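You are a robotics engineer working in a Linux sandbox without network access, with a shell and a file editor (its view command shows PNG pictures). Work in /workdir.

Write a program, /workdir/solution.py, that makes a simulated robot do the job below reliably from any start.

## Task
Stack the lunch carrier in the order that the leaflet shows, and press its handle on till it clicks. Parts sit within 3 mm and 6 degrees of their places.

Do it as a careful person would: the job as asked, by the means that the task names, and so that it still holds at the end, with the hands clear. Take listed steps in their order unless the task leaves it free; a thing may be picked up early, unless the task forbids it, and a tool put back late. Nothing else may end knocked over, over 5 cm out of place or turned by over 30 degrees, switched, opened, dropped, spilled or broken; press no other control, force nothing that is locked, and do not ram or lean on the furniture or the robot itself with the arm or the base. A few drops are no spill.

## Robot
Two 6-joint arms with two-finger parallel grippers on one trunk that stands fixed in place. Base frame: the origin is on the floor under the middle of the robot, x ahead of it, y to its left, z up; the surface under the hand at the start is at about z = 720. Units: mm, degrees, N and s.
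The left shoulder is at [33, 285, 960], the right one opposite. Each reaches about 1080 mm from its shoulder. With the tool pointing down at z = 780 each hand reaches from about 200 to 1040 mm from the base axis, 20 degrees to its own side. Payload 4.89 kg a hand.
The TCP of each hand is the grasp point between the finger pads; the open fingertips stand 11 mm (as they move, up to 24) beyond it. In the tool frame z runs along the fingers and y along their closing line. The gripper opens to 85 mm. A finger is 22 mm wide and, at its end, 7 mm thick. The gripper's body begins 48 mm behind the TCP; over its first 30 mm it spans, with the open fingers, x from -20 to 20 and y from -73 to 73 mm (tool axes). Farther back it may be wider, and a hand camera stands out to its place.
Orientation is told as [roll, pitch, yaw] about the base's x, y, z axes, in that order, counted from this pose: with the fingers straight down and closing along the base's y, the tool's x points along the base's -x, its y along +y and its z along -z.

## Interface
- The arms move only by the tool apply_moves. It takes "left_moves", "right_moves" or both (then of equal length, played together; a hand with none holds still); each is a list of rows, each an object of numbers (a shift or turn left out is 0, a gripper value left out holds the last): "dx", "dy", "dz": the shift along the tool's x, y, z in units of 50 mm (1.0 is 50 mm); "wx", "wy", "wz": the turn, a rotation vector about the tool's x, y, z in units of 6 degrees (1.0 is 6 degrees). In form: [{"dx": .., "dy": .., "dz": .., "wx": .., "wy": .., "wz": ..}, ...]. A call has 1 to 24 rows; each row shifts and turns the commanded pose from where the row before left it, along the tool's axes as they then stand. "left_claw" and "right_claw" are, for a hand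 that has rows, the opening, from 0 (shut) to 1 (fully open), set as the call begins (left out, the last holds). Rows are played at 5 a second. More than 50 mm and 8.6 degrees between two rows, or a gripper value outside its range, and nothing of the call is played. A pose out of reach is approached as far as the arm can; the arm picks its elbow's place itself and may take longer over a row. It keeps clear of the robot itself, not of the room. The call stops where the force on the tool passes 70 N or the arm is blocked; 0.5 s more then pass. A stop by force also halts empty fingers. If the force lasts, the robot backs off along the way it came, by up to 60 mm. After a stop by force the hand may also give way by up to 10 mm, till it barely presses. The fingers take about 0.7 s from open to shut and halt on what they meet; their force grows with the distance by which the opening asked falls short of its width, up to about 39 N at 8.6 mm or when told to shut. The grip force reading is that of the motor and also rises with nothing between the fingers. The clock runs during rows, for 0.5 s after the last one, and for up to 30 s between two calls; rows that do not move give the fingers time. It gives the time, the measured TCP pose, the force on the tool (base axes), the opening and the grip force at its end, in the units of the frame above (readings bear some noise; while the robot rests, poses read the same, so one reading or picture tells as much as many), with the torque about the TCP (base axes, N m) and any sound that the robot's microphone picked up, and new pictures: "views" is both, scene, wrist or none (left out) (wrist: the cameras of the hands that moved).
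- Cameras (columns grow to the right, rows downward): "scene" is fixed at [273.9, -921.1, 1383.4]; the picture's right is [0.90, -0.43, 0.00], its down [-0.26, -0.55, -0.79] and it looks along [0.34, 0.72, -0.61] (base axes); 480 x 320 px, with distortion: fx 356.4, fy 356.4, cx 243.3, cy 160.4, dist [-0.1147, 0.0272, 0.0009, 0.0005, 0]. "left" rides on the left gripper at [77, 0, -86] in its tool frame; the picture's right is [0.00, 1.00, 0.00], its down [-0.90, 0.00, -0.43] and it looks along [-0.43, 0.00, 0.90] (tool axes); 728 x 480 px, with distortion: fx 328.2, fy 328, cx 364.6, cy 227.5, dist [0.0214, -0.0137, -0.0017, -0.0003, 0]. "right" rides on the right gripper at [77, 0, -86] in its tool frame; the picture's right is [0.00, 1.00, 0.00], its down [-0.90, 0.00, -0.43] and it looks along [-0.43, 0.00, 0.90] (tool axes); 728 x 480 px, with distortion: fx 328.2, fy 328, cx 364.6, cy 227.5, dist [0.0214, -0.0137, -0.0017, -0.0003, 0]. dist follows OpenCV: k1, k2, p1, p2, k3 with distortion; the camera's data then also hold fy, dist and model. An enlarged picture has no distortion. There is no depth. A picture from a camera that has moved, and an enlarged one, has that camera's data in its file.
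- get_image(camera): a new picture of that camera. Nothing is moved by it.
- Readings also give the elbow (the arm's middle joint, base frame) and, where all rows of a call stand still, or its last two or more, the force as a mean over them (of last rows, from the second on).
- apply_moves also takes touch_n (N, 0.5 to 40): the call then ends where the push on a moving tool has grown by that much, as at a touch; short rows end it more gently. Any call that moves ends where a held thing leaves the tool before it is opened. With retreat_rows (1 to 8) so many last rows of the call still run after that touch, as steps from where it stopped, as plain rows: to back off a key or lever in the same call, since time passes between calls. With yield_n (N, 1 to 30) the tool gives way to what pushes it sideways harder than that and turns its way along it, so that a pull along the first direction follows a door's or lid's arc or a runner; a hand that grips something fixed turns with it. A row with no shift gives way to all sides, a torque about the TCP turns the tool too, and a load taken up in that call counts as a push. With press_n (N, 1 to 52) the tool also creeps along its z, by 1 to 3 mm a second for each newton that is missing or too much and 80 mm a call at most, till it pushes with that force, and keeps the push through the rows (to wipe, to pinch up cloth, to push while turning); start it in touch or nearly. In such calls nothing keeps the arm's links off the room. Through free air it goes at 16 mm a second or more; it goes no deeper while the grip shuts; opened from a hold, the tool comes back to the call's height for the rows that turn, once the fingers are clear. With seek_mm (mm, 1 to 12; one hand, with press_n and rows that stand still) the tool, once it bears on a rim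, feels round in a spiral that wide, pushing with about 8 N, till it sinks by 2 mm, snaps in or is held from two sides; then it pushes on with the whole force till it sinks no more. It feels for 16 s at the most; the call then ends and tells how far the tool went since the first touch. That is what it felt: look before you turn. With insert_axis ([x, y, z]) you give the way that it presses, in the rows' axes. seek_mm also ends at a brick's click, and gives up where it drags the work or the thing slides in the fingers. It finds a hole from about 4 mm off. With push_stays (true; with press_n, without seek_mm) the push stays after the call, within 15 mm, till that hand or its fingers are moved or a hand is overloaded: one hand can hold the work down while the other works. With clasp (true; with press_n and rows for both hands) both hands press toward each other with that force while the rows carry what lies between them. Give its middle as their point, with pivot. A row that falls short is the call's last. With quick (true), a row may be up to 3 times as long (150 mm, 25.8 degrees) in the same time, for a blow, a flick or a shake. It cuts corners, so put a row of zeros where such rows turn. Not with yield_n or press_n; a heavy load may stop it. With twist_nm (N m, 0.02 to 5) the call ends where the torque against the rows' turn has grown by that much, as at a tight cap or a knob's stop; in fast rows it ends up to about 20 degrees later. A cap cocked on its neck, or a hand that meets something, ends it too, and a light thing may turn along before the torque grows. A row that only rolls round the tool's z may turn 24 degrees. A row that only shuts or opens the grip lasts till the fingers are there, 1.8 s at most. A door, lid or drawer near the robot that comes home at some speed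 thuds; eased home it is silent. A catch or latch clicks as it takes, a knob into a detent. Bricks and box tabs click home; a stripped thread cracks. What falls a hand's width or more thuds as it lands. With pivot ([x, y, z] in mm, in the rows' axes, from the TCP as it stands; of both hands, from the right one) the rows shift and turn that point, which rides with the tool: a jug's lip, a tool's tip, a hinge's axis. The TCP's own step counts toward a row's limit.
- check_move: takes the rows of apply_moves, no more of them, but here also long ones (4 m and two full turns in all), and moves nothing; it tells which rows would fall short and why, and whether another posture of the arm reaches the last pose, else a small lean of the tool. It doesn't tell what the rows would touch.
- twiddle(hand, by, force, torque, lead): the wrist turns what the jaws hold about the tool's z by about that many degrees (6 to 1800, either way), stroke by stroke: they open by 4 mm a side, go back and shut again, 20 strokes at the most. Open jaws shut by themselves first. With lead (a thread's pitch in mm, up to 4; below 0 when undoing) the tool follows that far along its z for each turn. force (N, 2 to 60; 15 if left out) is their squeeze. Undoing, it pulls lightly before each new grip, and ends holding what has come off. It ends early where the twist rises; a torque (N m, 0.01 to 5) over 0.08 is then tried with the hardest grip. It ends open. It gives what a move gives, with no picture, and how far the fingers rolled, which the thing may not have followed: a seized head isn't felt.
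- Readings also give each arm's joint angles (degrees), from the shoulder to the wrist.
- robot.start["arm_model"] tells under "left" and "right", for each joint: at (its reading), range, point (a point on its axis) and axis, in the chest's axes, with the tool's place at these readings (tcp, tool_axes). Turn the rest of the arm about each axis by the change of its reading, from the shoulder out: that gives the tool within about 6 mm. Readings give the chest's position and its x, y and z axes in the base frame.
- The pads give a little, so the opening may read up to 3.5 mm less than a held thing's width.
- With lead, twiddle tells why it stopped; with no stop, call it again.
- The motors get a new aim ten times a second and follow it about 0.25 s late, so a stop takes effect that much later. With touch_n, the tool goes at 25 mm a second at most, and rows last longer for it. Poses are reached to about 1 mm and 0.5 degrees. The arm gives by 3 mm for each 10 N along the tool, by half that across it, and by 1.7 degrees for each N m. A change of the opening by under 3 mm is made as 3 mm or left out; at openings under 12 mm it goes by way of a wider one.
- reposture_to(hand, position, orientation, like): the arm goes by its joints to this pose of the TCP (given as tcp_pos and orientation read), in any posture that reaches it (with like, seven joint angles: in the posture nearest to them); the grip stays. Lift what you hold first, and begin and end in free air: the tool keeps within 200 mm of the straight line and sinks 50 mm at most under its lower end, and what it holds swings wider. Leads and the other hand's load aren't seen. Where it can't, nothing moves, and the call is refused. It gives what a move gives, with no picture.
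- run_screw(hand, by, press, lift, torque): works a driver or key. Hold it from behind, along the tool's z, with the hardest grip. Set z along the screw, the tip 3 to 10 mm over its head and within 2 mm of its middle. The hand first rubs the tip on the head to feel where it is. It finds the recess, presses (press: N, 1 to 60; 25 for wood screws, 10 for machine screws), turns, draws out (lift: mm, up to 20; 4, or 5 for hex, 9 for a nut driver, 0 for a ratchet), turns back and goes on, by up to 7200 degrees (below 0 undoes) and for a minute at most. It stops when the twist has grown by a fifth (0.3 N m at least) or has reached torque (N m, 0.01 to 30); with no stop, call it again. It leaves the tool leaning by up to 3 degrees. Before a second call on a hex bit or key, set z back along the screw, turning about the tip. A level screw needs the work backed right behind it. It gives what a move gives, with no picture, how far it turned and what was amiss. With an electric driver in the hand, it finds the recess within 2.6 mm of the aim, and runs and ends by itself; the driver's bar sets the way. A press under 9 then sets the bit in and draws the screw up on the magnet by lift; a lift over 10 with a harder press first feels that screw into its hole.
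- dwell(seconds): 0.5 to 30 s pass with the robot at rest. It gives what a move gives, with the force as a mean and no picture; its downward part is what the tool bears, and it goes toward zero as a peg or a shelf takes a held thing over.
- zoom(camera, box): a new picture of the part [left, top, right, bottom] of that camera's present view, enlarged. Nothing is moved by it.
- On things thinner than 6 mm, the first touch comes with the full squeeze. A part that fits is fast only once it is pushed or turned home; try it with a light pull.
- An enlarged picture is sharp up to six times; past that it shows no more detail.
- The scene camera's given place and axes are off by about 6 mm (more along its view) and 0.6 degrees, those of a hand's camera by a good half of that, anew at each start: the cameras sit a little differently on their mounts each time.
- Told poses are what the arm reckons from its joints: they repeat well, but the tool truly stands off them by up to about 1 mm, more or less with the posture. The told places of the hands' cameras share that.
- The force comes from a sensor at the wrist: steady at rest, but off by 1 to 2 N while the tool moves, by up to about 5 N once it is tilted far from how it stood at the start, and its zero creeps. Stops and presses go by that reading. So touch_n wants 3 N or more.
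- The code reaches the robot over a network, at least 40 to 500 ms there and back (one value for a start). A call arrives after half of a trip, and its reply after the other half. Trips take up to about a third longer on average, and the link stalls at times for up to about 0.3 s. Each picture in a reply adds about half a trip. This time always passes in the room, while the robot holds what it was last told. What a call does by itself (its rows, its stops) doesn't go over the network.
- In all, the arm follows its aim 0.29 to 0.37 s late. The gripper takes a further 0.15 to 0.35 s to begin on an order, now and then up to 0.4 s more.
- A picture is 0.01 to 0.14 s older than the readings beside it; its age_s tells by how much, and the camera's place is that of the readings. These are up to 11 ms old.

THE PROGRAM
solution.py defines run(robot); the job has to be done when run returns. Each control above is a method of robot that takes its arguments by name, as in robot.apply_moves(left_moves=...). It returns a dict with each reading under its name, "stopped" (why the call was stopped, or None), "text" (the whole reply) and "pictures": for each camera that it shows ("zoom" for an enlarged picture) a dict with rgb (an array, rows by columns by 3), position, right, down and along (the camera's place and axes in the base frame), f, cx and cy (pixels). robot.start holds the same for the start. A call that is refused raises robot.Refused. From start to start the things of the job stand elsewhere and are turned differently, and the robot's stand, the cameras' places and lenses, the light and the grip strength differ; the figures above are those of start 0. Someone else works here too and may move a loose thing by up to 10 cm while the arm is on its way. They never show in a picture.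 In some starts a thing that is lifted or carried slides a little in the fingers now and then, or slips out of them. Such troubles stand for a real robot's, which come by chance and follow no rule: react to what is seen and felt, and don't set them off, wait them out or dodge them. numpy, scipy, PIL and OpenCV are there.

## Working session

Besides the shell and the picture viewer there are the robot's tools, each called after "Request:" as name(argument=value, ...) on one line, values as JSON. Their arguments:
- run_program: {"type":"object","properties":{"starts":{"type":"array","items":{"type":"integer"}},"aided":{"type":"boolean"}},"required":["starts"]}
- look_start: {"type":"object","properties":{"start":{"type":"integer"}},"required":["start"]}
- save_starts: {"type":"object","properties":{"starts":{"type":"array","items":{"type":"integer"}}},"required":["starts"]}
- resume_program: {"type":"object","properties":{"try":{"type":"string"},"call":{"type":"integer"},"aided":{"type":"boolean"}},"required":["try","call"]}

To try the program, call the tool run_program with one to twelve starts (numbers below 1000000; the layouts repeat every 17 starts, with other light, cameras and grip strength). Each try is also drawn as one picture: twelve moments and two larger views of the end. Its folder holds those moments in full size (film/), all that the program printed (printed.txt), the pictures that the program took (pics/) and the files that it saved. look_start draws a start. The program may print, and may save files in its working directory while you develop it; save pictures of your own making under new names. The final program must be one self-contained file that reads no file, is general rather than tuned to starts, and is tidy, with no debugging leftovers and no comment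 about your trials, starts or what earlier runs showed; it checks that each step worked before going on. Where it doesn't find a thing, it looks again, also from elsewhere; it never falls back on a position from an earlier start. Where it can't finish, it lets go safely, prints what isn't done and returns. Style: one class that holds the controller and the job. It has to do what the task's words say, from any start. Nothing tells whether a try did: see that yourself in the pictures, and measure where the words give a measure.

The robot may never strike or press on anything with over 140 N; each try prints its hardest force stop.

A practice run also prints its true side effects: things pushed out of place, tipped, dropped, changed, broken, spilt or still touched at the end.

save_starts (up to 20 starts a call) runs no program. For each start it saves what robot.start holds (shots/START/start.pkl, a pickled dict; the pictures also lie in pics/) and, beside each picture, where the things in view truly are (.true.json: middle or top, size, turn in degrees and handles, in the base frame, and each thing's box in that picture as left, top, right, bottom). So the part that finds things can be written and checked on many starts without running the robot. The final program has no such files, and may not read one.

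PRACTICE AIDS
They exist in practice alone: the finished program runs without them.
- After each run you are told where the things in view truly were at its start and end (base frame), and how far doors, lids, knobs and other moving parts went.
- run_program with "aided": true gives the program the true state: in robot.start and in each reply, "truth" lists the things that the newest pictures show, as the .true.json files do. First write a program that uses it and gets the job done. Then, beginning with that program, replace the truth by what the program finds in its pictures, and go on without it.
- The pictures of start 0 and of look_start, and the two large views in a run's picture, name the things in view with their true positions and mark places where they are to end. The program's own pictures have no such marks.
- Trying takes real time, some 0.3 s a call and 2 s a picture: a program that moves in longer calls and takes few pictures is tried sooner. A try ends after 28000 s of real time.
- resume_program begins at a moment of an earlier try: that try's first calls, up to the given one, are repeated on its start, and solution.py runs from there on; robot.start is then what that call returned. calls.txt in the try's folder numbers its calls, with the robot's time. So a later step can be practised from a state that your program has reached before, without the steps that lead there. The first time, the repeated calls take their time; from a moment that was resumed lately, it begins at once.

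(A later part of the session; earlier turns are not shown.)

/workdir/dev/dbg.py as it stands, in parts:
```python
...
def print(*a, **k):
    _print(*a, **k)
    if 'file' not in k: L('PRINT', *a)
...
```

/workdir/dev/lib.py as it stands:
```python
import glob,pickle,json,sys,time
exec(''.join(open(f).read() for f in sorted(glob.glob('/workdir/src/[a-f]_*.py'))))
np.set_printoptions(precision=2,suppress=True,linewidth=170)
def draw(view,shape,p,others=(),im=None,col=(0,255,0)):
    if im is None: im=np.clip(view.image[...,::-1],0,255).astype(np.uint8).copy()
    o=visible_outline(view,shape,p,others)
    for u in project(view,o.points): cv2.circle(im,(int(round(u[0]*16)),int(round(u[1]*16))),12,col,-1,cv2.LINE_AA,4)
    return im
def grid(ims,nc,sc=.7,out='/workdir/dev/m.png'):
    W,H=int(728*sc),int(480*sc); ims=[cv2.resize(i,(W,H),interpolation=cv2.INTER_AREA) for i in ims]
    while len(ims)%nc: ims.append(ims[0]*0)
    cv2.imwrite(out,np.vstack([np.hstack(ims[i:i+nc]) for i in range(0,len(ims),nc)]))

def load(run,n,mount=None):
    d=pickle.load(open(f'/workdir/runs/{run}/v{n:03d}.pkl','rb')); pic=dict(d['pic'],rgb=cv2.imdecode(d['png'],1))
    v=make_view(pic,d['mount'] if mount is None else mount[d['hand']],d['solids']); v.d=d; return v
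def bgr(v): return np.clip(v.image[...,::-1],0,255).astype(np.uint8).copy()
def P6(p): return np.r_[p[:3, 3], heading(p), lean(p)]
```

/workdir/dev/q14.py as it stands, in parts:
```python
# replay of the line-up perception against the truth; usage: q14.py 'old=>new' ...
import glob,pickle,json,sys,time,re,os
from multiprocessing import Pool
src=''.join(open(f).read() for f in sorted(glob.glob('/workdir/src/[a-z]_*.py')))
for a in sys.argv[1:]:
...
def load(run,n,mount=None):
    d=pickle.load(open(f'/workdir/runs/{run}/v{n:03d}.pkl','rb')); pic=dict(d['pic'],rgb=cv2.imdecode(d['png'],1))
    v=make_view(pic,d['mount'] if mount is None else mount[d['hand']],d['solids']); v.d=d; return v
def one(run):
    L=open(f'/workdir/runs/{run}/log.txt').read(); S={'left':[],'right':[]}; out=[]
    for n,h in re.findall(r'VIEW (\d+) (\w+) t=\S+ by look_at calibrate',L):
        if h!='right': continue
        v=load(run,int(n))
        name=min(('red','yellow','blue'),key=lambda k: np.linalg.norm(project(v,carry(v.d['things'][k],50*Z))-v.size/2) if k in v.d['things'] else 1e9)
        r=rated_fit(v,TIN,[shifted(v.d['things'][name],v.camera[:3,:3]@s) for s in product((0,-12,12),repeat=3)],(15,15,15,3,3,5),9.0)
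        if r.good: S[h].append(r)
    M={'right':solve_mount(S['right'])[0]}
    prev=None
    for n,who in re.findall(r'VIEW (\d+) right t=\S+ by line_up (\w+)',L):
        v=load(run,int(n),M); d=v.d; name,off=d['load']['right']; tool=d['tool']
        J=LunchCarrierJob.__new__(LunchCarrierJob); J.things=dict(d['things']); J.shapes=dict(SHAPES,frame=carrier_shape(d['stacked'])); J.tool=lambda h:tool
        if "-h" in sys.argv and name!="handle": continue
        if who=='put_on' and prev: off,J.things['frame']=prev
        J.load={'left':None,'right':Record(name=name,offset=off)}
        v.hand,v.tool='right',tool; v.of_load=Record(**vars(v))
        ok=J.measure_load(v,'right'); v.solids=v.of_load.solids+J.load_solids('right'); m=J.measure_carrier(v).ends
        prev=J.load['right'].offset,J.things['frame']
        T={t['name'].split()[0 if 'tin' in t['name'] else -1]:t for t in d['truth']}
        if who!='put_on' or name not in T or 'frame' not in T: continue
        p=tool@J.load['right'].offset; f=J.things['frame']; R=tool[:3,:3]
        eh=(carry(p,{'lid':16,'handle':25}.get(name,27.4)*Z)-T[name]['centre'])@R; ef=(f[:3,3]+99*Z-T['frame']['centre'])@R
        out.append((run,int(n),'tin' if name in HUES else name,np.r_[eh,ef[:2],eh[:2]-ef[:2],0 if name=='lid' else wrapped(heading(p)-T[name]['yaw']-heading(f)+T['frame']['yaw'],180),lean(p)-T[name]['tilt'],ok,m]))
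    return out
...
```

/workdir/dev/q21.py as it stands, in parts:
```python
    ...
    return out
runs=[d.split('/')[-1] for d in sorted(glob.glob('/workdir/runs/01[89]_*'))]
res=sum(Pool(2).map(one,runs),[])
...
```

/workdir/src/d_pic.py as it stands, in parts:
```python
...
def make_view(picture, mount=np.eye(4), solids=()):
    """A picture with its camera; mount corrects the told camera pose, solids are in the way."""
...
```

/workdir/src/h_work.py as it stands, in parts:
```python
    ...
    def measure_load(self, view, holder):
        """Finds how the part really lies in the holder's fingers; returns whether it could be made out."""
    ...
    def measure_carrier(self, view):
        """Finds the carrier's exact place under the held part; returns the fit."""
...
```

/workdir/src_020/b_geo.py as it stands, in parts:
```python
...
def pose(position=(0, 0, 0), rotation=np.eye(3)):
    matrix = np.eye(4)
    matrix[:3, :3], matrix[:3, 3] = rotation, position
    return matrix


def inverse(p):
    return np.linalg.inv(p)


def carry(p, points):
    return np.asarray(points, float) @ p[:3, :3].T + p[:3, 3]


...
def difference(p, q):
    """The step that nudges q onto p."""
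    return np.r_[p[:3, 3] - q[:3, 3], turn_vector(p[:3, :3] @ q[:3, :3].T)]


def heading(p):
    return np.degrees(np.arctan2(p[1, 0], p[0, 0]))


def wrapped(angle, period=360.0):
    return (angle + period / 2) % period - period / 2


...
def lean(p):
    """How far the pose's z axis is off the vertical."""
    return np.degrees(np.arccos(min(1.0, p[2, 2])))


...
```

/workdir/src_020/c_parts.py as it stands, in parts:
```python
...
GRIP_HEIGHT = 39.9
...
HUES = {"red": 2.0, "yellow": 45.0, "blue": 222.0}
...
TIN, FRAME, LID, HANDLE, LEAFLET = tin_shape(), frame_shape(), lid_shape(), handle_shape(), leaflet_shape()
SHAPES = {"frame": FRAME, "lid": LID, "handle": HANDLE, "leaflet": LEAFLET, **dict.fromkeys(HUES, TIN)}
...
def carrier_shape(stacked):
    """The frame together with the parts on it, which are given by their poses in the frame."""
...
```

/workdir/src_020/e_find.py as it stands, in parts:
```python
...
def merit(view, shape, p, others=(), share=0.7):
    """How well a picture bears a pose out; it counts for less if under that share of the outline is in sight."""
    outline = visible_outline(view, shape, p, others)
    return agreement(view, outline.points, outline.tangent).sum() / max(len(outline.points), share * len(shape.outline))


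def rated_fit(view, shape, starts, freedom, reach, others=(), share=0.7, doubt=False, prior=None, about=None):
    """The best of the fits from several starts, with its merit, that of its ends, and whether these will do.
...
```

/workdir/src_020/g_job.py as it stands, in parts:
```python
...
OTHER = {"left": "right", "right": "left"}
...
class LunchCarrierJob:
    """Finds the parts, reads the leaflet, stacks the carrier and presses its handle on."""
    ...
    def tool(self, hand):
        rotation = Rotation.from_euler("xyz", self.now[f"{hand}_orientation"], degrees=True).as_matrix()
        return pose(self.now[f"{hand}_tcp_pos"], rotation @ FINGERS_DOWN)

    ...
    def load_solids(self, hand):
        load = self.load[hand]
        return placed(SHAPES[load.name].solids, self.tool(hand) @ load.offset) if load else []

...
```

View /workdir/dev/m.png

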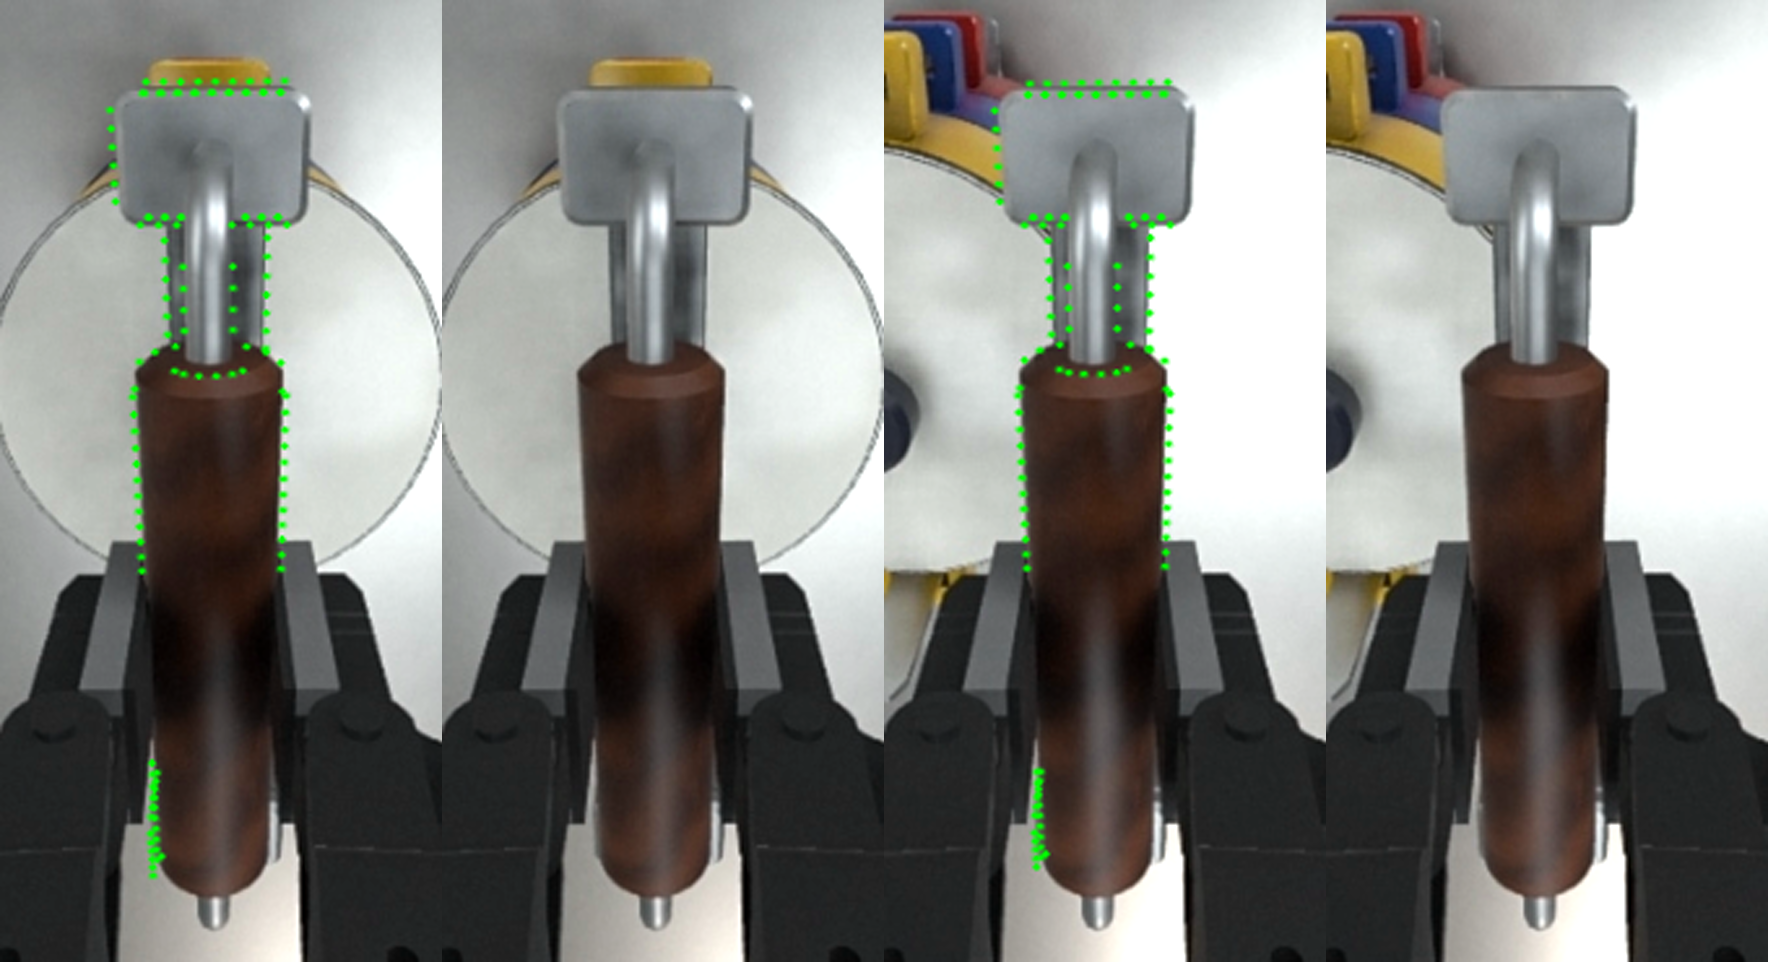

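```bash
cd /workdir; cat > dev/q26.py <<'EOF'
# replay of the in-hand measurement against the truth; usage: q26.py kind 'old=>new' ...
import glob,pickle,json,sys,time,re,os
from multiprocessing import Pool
src=''.join(open(f).read() for f in sorted(glob.glob('/workdir/src/[a-z]_*.py')))
for a in sys.argv[1:]:
    if '=>' in a:
        o,n=a.split('=>'); assert o in src,o; src=src.replace(o,n.replace('\\n','\n'))
exec(src); np.set_printoptions(precision=2,suppress=True,linewidth=190)
kind=sys.argv[1]
def load(run,n):
    d=pickle.load(open(f'/workdir/runs/{run}/v{n:03d}.pkl','rb')); pic=dict(d['pic'],rgb=cv2.imdecode(d['png'],1))
    v=make_view(pic,d['mount'],d['solids']); v.d=d; return v
def one(run):
    L=open(f'/workdir/runs/{run}/log.txt').read(); out=[]; prev=None
    for n,h,who in re.findall(r'VIEW (\d+) (\w+) t=\S+ by line_up (\w+)',L):
        d=pickle.load(open(f'/workdir/runs/{run}/v{int(n):03d}.pkl','rb')); name,off=d['load'][h]; tool=d['tool']
        if ('tin' if name in HUES else name)!=kind: continue
        v=load(run,int(n))
        J=LunchCarrierJob.__new__(LunchCarrierJob); J.things=dict(d['things']); J.shapes=dict(SHAPES,frame=carrier_shape(d['stacked'])); J.tool=lambda h:tool
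        if who=='put_on' and prev: off,J.things['frame']=prev
        J.load={OTHER[h]:None,h:Record(name=name,offset=off)}
        v.hand,v.tool=h,tool; v.of_load=Record(**vars(v)); t=time.process_time()
        ok=J.measure_load(v,h); t=time.process_time()-t; v.solids=v.of_load.solids+J.load_solids(h); m=J.measure_carrier(v).ends
        prev=J.load[h].offset,J.things['frame']
        T={t['name'].split()[0 if 'tin' in t['name'] else -1]:t for t in d['truth']}
        if who!='put_on' or name not in T or 'frame' not in T: continue
        p=tool@J.load[h].offset; f=J.things['frame']; R=tool[:3,:3]
        eh=(carry(p,{'lid':16,'handle':25}.get(name,27.4)*Z)-T[name]['centre'])@R; ef=(f[:3,3]+99*Z-T['frame']['centre'])@R
        out.append((run,int(n),np.r_[eh,ef[:2],eh[:2]-ef[:2],0 if name=='lid' else wrapped(heading(p)-T[name]['yaw']-heading(f)+T['frame']['yaw'],180),lean(p)-T[name]['tilt'],ok,merit(v.of_load,SHAPES[name],p),t]))
    return out
runs=[d.split('/')[-1] for d in sorted(glob.glob("/workdir/runs/01[89]_*")+glob.glob("/workdir/runs/020_*"))]
res=sum(Pool(2).map(one,runs),[])
a=np.array([r[2] for r in res]); print('   load xyz, frame xy, rel xy, yaw, lean, ok, merit, cpu\n',len(a),'mean',a.mean(0),'\n     std',a.std(0),'rms rel',np.sqrt((a[:,5:7]**2).mean(0)),'min merit',np.sort(a[:,10])[:4])
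for r in res:
    if '-v' in sys.argv or np.abs(r[2][5:7]).max()>1.6 or abs(r[2][2])>3.5 or abs(r[2][8])>2 or not r[2][9]: print(r[0],r[1],r[2])
EOF
python dev/q26.py handle
python dev/q26.py handle 'starts, play, 6.0=>starts, play, 4.0'
python dev/q26.py handle 'starts, play, 6.0=>starts, play, 3.0' '(0, -6, 6), (0, -8, 8), (0, -6, 6), (0, 7))=>(0, -3, 3, -6, 6), (0, -8, 8), (0, -6, 6), (0, 7))'
python dev/q26.py handle '(6, 0.7, 6, 3, 6, 0.5)=>(6, 1.5, 6, 3, 6, 0.5)'
python dev/q26.py handle '    end += [bar([x, -10, 18]=>    end.append(moved_outline(ring(40.6, 8.9, 24, 0, 0, 0.5, dark=1), pose(GRIP_HEIGHT * Z, along_x)))\n    end += [bar([x, -10, 18]'
```

```text
   load xyz, frame xy, rel xy, yaw, lean, ok, merit, cpu
 48 mean [-0.66  0.08 -0.16 -0.65  0.02 -0.01  0.07 -0.17 -0.2   0.98  0.71  1.45] 
     std [0.72 0.99 1.17 0.74 1.25 0.47 0.98 2.7  0.88 0.14 0.07 0.08] rms rel [0.47 0.98] min merit [0.46 0.56 0.57 0.63]
018_start48 71 [-0.94  1.46 -0.73 -1.27 -0.15  0.33  1.6   0.96  0.43  1.    0.72  1.45]
018_start48 72 [ 0.25  1.78 -5.36 -0.88 -0.03  1.14  1.81  1.18 -0.79  1.    0.75  1.46]
018_start48 73 [-1.2   1.64 -0.23 -1.25  0.02  0.05  1.62  1.27  0.42  1.    0.75  1.5 ]
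018_start48 74 [-1.31  1.48 -0.52 -0.99 -0.28 -0.32  1.76  0.88 -0.79  1.    0.69  1.59]
019_start51 68 [-0.37 -0.93 -0.   -0.32 -2.65 -0.05  1.73  1.09 -0.65  1.    0.63  1.56]
020_start63 63 [-0.93 -0.77 -1.   -1.05 -2.68  0.12  1.91  1.16  0.47  1.    0.76  1.53]
020_start65 75 [ 0.1   0.5  -2.07 -0.74  1.65  0.84 -1.15  0.77 -2.81  1.    0.57  1.57]
020_start65 77 [-0.43  1.1  -3.3  -1.13  1.8   0.7  -0.71 -0.06 -4.07  0.    0.46  1.57]
020_start68 61 [-1.28  0.69  0.6  -1.39 -1.7   0.11  2.39  0.75 -0.55  1.    0.69  1.33]
   load xyz, frame xy, rel xy, yaw, lean, ok, merit, cpu
 48 mean [-0.66  0.12 -0.32 -0.65  0.02 -0.02  0.09 -0.17  0.3   1.    0.72  1.09] 
     std [0.74 1.03 2.37 0.74 1.24 0.51 1.   2.71 1.07 0.   0.06 0.08] rms rel [0.51 1.01] min merit [0.52 0.55 0.63 0.64]
018_start48 73 [-1.18  1.64 -0.26 -1.26  0.04  0.08  1.6   1.25 -0.34  1.    0.74  1.1 ]
018_start48 74 [-1.34  1.58 -0.22 -1.   -0.3  -0.34  1.88  0.85 -0.58  1.    0.7   1.23]
020_start63 63 [-0.92 -0.67 -0.94 -1.05 -2.68  0.13  2.01  1.29  0.53  1.    0.76  1.18]
020_start65 75 [ 0.5   0.57 -7.33 -0.71  1.64  1.22 -1.07  1.14  2.31  1.    0.65  1.08]
020_start65 76 [  0.51   1.45 -10.32  -0.96   1.92   1.46  -0.48   0.5    3.88   1.     0.55   1.21]
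020_start65 77 [-0.04  1.81 -9.52 -1.13  1.82  1.09 -0.01  0.37  3.81  1.    0.52  1.14]
020_start68 61 [-1.12  1.54 -0.31 -1.39 -1.73  0.27  3.27  0.67  3.31  1.    0.65  0.94]
   load xyz, frame xy, rel xy, yaw, lean, ok, merit, cpu
 48 mean [-0.67  0.12 -0.27 -0.65  0.03 -0.02  0.09 -0.14  0.29  1.    0.72  1.64] 
     std [0.74 1.03 2.33 0.74 1.24 0.52 0.94 2.72 1.   0.   0.06 0.07] rms rel [0.52 0.94] min merit [0.53 0.54 0.6  0.63]
018_start48 73 [-1.18  1.73 -0.24 -1.26  0.05  0.08  1.67  1.19 -0.66  1.    0.75  1.59]
018_start48 74 [-1.34  1.61 -0.21 -0.99 -0.28 -0.35  1.89  0.86 -0.52  1.    0.7   1.71]
020_start63 63 [-0.92 -0.8  -0.97 -1.05 -2.68  0.13  1.88  1.14  0.53  1.    0.75  1.74]
020_start65 75 [ 0.59  0.88 -7.26 -0.75  1.66  1.34 -0.78  1.14  3.21  1.    0.6   1.69]
020_start65 76 [ 0.5   1.93 -9.94 -0.96  1.92  1.46  0.01  0.69  4.03  1.    0.54  1.73]
020_start65 77 [-0.04  1.69 -9.28 -1.13  1.82  1.09 -0.13  0.32  3.77  1.    0.53  1.7 ]
020_start68 61 [-1.14  0.34 -0.22 -1.38 -1.66  0.24  2.    0.5   0.38  1.    0.7   1.58]
   load xyz, frame xy, rel xy, yaw, lean, ok, merit, cpu
 48 mean [-0.68  0.1  -0.04 -0.65  0.02 -0.04  0.09 -0.16  0.04  1.    0.72  1.41] 
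     std [0.71 0.95 1.19 0.74 1.25 0.44 0.96 2.69 0.95 0.   0.07 0.1 ] rms rel [0.44 0.97] min merit [0.5  0.54 0.58 0.63]
018_start48 71 [-1.27  1.45 -0.11 -1.28 -0.15  0.    1.6   0.96  0.27  1.    0.71  1.56]
018_start48 74 [-1.35  1.51 -0.31 -0.99 -0.29 -0.35  1.8   0.83 -0.75  1.    0.71  1.59]
019_start51 68 [-0.38 -0.91  0.03 -0.31 -2.65 -0.06  1.73  1.11 -0.63  1.    0.63  1.51]
020_start62 78 [-0.87 -0.71  3.34 -0.58 -0.84 -0.3   0.14 -0.06  2.24  1.    0.69  1.49]
020_start63 63 [-0.94 -0.76 -1.26 -1.05 -2.68  0.11  1.92  1.13  0.19  1.    0.76  1.41]
020_start65 75 [ 0.24  0.7  -3.52 -0.73  1.65  0.97 -0.95  0.66 -3.42  1.    0.5   1.48]
020_start65 77 [-0.32  0.87 -5.26 -1.13  1.82  0.82 -0.95  0.28  2.59  1.    0.54  1.48]
020_start68 61 [-1.28  0.69  0.69 -1.39 -1.7   0.1   2.39  0.75 -0.54  1.    0.69  1.27]
   load xyz, frame xy, rel xy, yaw, lean, ok, merit, cpu
 48 mean [-0.55  0.08 -0.99 -0.65  0.02  0.1   0.06 -0.16  0.21  0.98  0.63  1.57] 
     std [0.72 1.01 1.05 0.74 1.25 0.45 0.95 2.69 1.04 0.14 0.05 0.07] rms rel [0.46 0.95] min merit [0.46 0.54 0.54 0.56]
018_start48 71 [-0.98  1.6  -1.55 -1.27 -0.15  0.3   1.75  1.06  1.03  1.    0.59  1.56]
018_start48 73 [-1.06  1.72 -1.37 -1.24  0.04  0.19  1.69  1.21 -0.03  1.    0.67  1.58]
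018_start48 74 [-1.1   1.73 -1.74 -1.   -0.3  -0.1   2.04  0.92 -0.1   1.    0.61  1.61]
020_start62 78 [-0.64 -1.31  0.1  -0.58 -0.87 -0.06 -0.44 -0.66  2.    1.    0.62  1.64]
020_start63 63 [-1.06 -0.8  -0.14 -1.05 -2.68 -0.01  1.88  1.   -0.34  1.    0.66  1.58]
020_start65 75 [ 0.37  0.5  -2.41 -0.74  1.66  1.11 -1.16  1.22  2.32  1.    0.54  1.53]
020_start65 76 [-0.02  0.95 -4.41 -0.96  1.91  0.94 -0.96  0.27 -1.32  1.    0.54  1.52]
020_start65 77 [-0.42  1.09 -4.48 -1.13  1.81  0.71 -0.72 -0.05 -4.63  0.    0.46  1.58]
020_start68 61 [-1.22  0.22  0.87 -1.38 -1.7   0.16  1.91  0.38 -0.86  1.    0.56  1.38]
```

```bash
cd /workdir; cat > dev/q27.py <<'EOF'
exec(open('/workdir/dev/lib.py').read())
run='020_start65'; ims=[]
v=load(run,74); d=v.d; name,off=d['load']['right']; tool=d['tool']
pinch=tool@pose(11*Z); nominal=tool@off
def rel(p): return difference(inverse(pinch)@p@pose(GRIP_HEIGHT*Z),inverse(pinch)@nominal@pose(GRIP_HEIGHT*Z))
for play in ((6,0.7,6,3,6,0.5),(6,1.5,6,3,6,0.5),(6,1.5,3,3,3,0.5),(3,2,3,3,3,1)):
  for reach in (6,3):
    for along,out in ((0,0),(-3,0),(-3,2)):
        s=pinch@pose([along,0,out])@pose(-11*Z)@off
        r=rated_fit(v,HANDLE,[s],play,reach,prior=nominal,about=pinch)
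        print(play,reach,along,out,'%.2f %.2f sup %.2f'%(r.merit,r.ends,r.support),rel(r.pose))
r=rated_fit(v,HANDLE,[pinch@pose([-3,0,2])@pose(-11*Z)@off],(3,2,3,3,3,1),2.5,about=pinch)
C=np.linalg.inv(r.information+1e-4*np.eye(6)); print(np.sqrt(np.diag(C)))
EOF
python dev/q27.py
```

```text
(6, 0.7, 6, 3, 6, 0.5) 6 0 0 0.48 0.65 sup 0.58 [  0.99   1.99 -11.54  -0.53  -5.41  -0.09]
(6, 0.7, 6, 3, 6, 0.5) 6 -3 0 0.48 0.65 sup 0.58 [  0.99   2.01 -11.52  -0.53  -5.41  -0.1 ]
(6, 0.7, 6, 3, 6, 0.5) 6 -3 2 0.48 0.65 sup 0.58 [  0.99   2.   -11.51  -0.54  -5.41  -0.1 ]
(6, 0.7, 6, 3, 6, 0.5) 3 0 0 0.46 0.64 sup 0.50 [  0.96   0.94 -11.08  -2.13  -5.44   0.03]
(6, 0.7, 6, 3, 6, 0.5) 3 -3 0 0.50 0.67 sup 0.50 [  0.99   0.91 -11.26  -2.27  -5.47  -0.01]
(6, 0.7, 6, 3, 6, 0.5) 3 -3 2 0.48 0.68 sup 0.59 [  0.83   1.74 -10.88  -0.77  -5.44   0.  ]
(6, 1.5, 6, 3, 6, 0.5) 6 0 0 0.47 0.64 sup 0.58 [  1.03   2.12 -11.74  -0.41  -5.47  -0.14]
(6, 1.5, 6, 3, 6, 0.5) 6 -3 0 0.47 0.64 sup 0.58 [  1.04   2.13 -11.75  -0.42  -5.48  -0.15]
(6, 1.5, 6, 3, 6, 0.5) 6 -3 2 0.47 0.64 sup 0.58 [  1.03   2.12 -11.73  -0.4   -5.47  -0.14]
(6, 1.5, 6, 3, 6, 0.5) 3 0 0 0.47 0.65 sup 0.58 [  0.94   1.98 -11.44  -0.54  -5.34  -0.13]
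(6, 1.5, 6, 3, 6, 0.5) 3 -3 0 0.48 0.65 sup 0.58 [  0.93   2.   -11.41  -0.49  -5.33  -0.12]
(6, 1.5, 6, 3, 6, 0.5) 3 -3 2 0.47 0.65 sup 0.59 [  0.99   1.98 -11.57  -0.55  -5.43  -0.12]
(6, 1.5, 3, 3, 3, 0.5) 6 0 0 0.62 0.74 sup 0.54 [-0.85  1.58 -5.49 -0.77 -1.78 -0.05]
(6, 1.5, 3, 3, 3, 0.5) 6 -3 0 0.63 0.76 sup 0.55 [-0.85  1.58 -5.49 -0.77 -1.78 -0.06]
(6, 1.5, 3, 3, 3, 0.5) 6 -3 2 0.63 0.76 sup 0.54 [-0.84  1.58 -5.44 -0.75 -1.78 -0.05]
(6, 1.5, 3, 3, 3, 0.5) 3 0 0 0.63 0.77 sup 0.54 [-0.67  1.51 -5.89 -0.77 -2.14 -0.03]
(6, 1.5, 3, 3, 3, 0.5) 3 -3 0 0.63 0.73 sup 0.53 [-0.64  1.5  -5.33 -0.97 -2.31 -0.03]
(6, 1.5, 3, 3, 3, 0.5) 3 -3 2 0.63 0.77 sup 0.54 [-0.71  1.5  -6.06 -0.75 -2.06  0.02]
(3, 2, 3, 3, 3, 1) 6 0 0 0.64 0.77 sup 0.54 [-0.78  1.59 -5.4  -0.75 -1.92 -0.09]
(3, 2, 3, 3, 3, 1) 6 -3 0 0.63 0.77 sup 0.55 [-0.82  1.6  -5.49 -0.75 -1.84 -0.09]
(3, 2, 3, 3, 3, 1) 6 -3 2 0.63 0.75 sup 0.55 [-0.88  1.59 -5.4  -0.72 -1.69 -0.11]
(3, 2, 3, 3, 3, 1) 3 0 0 0.63 0.73 sup 0.54 [-0.54  1.51 -5.53 -0.73 -2.48 -0.06]
(3, 2, 3, 3, 3, 1) 3 -3 0 0.62 0.73 sup 0.53 [-0.66  1.54 -5.43 -0.88 -2.22 -0.04]
(3, 2, 3, 3, 3, 1) 3 -3 2 0.62 0.73 sup 0.53 [-0.55  1.54 -5.68 -0.75 -2.46 -0.03]
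[0.16 0.28 1.78 0.93 0.31 0.11]
```

```bash
cd /workdir; python dev/q26.py handle '(6, 0.7, 6, 3, 6, 0.5)=>(6, 1.2, 3, 3, 3, 0.5)'
python dev/q26.py handle '(6, 0.7, 6, 3, 6, 0.5)=>(4, 1.2, 2, 3, 2, 0.5)'
python dev/q26.py handle '(6, 0.7, 6, 3, 6, 0.5)=>(6, 1.2, 3, 3, 3, 0.5)' '    end += [bar([x, -10, 18]=>    end.append(moved_outline(ring(40.6, 8.9, 12, 0, 0, 0.5, dark=1), pose(GRIP_HEIGHT * Z, along_x)))\n    end += [bar([x, -10, 18]'
grep -h "fit measure_load \['handle'\]" -B1 runs/01[3-9]_*/log.txt runs/020_*/log.txt | grep -A1 line_up | grep measure_load | awk -F'[][]' '{print $3,$4}' | awk '{m=0; for(i=4;i<=9;i++){a=$i<0?-$i:$i; if(a>m)m=a}; if(m>3)print}'
```

```text
   load xyz, frame xy, rel xy, yaw, lean, ok, merit, cpu
 48 mean [-0.65  0.11 -0.39 -0.65  0.02 -0.    0.09 -0.16  0.21  1.    0.71  1.23] 
     std [0.75 1.01 2.32 0.74 1.25 0.51 0.92 2.7  1.08 0.   0.06 0.11] rms rel [0.51 0.93] min merit [0.52 0.56 0.58 0.62]
018_start48 74 [-1.35  1.46 -0.37 -1.   -0.32 -0.35  1.78  0.84 -0.79  1.    0.69  1.45]
019_start51 68 [-0.36 -0.87 -0.08 -0.31 -2.65 -0.05  1.78  1.16 -0.62  1.    0.62  1.28]
020_start63 63 [-1.09 -0.73  0.93 -1.05 -2.69 -0.04  1.96  1.22 -0.17  1.    0.75  1.26]
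020_start65 75 [ 0.69  0.99 -8.55 -0.75  1.66  1.44 -0.67  1.15  3.26  1.    0.58  1.09]
020_start65 76 [ 0.53  2.09 -9.95 -0.96  1.93  1.49  0.16  0.51  4.42  1.    0.56  1.24]
020_start65 77 [-0.03  1.59 -9.18 -1.13  1.82  1.1  -0.23  0.27  3.78  1.    0.52  1.43]
020_start68 61 [-1.15  0.47 -0.11 -1.39 -1.7   0.24  2.17  0.53 -0.32  1.    0.66  1.16]
   load xyz, frame xy, rel xy, yaw, lean, ok, merit, cpu
 48 mean [-0.67  0.09 -0.32 -0.65  0.02 -0.02  0.07 -0.18  0.08  1.    0.71  1.25] 
     std [0.73 0.99 2.05 0.74 1.25 0.47 0.92 2.7  0.92 0.   0.06 0.09] rms rel [0.47 0.93] min merit [0.52 0.54 0.62 0.62]
018_start48 74 [-1.35  1.45 -0.35 -0.99 -0.29 -0.36  1.74  0.83 -0.74  1.    0.69  1.44]
019_start51 68 [-0.36 -0.87 -0.08 -0.32 -2.65 -0.04  1.78  1.16 -0.62  1.    0.62  1.31]
020_start63 63 [-1.14 -0.69  0.24 -1.05 -2.69 -0.09  2.    1.16 -0.78  1.    0.73  1.24]
020_start65 75 [ 0.37  0.88 -6.27 -0.73  1.66  1.1  -0.78  1.11  2.4   1.    0.62  1.12]
020_start65 76 [ 0.26  1.49 -9.02 -0.95  1.92  1.22 -0.43  0.37  3.09  1.    0.54  1.23]
020_start65 77 [-0.08  1.53 -8.77 -1.13  1.82  1.05 -0.3   0.23  3.61  1.    0.52  1.29]
020_start68 61 [-1.17  0.32 -0.02 -1.39 -1.7   0.22  2.01  0.5  -0.57  1.    0.66  1.19]
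   load xyz, frame xy, rel xy, yaw, lean, ok, merit, cpu
 48 mean [-0.6   0.09 -0.51 -0.65  0.02  0.05  0.07 -0.15  0.34  1.    0.67  1.34] 
     std [0.75 0.97 1.62 0.74 1.24 0.51 0.93 2.7  0.96 0.   0.06 0.08] rms rel [0.51 0.94] min merit [0.49 0.52 0.58 0.59]
018_start48 71 [-0.56  1.57 -1.82 -1.27 -0.14  0.71  1.71  1.03  1.17  1.    0.64  1.46]
018_start48 74 [-1.35  1.45 -0.31 -0.99 -0.28 -0.35  1.73  0.83 -0.75  1.    0.65  1.41]
020_start62 78 [-0.49 -1.43  0.6  -0.58 -0.87  0.08 -0.56 -0.59  2.56  1.    0.63  1.32]
020_start63 63 [-0.98 -0.83 -1.31 -1.05 -2.69  0.07  1.86  1.02 -0.01  1.    0.71  1.35]
020_start65 75 [ 0.47  0.77 -5.13 -0.74  1.66  1.21 -0.89  1.22  3.05  1.    0.58  1.34]
020_start65 76 [ 0.35  1.19 -6.32 -0.96  1.94  1.31 -0.75  0.52  3.29  1.    0.52  1.31]
020_start65 77 [-0.16  1.11 -6.51 -1.13  1.82  0.97 -0.72  0.2   3.02  1.    0.49  1.33]
020_start68 61 [-1.18  0.45  0.3  -1.39 -1.7   0.21  2.15  0.53 -0.36  1.    0.61  1.17]
 merit 0.76 d   0.73  3.86 -1.3   5.92  1.17 -0.06
 merit 0.78 d   3.37 -1.72 -2.61 -0.09 -3.48  0.08
 merit 0.71 d   3.28  0.8  -2.94  1.72 -1.82  0.16
 merit 0.82 d   2.84 -2.42 -2.46 -0.61 -5.49 -0.08
 merit 0.78 d   1.11  1.62  2.04  4.03 -1.31 -0.26
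 merit 0.76 d  -0.13  1.65  2.08  3.95  0.56 -0.43
 merit 0.75 d  -1.23  2.69 -0.42  0.74  3.57  0.04
 merit 0.81 d  -2.45  0.22  0.54  0.41  3.55 -0.04
 merit 0.69 d   3.16  0.69 -0.6   1.73 -5.36 -0.14
 merit 0.66 d  -3.27 -1.1   0.84 -1.69  4.67 -0.06
 merit 0.69 d  -1.14  3.1   0.75  3.11  2.05  0.  
 merit 0.71 d  -1.93  0.91  1.13  0.77  3.99 -0.17
 merit 0.71 d   1.   -0.2   1.34 -0.42 -3.21  0.05
 merit 0.75 d  -0.32 -0.42  5.86  1.56 -0.17  0.5 
 merit 0.71 d   0.19  0.22 -5.68 -1.53  0.14 -0.29
 merit 0.73 d   3.45 -0.04  0.56 -0.16 -4.83 -0.2 
 merit 0.71 d   0.42 -1.97  0.35 -3.46 -1.16  0.29
 merit 0.75 d  -2.08  1.02  1.11  2.11  4.11  0.12
 merit 0.63 d  -1.57 -1.37  3.17 -4.43  2.18 -0.08
 merit 0.64 d   1.52  2.22  1.05  3.35 -1.24  0.06
 merit 0.71 d   0.37 -0.69 -0.01 -3.21 -1.53  0.42
```

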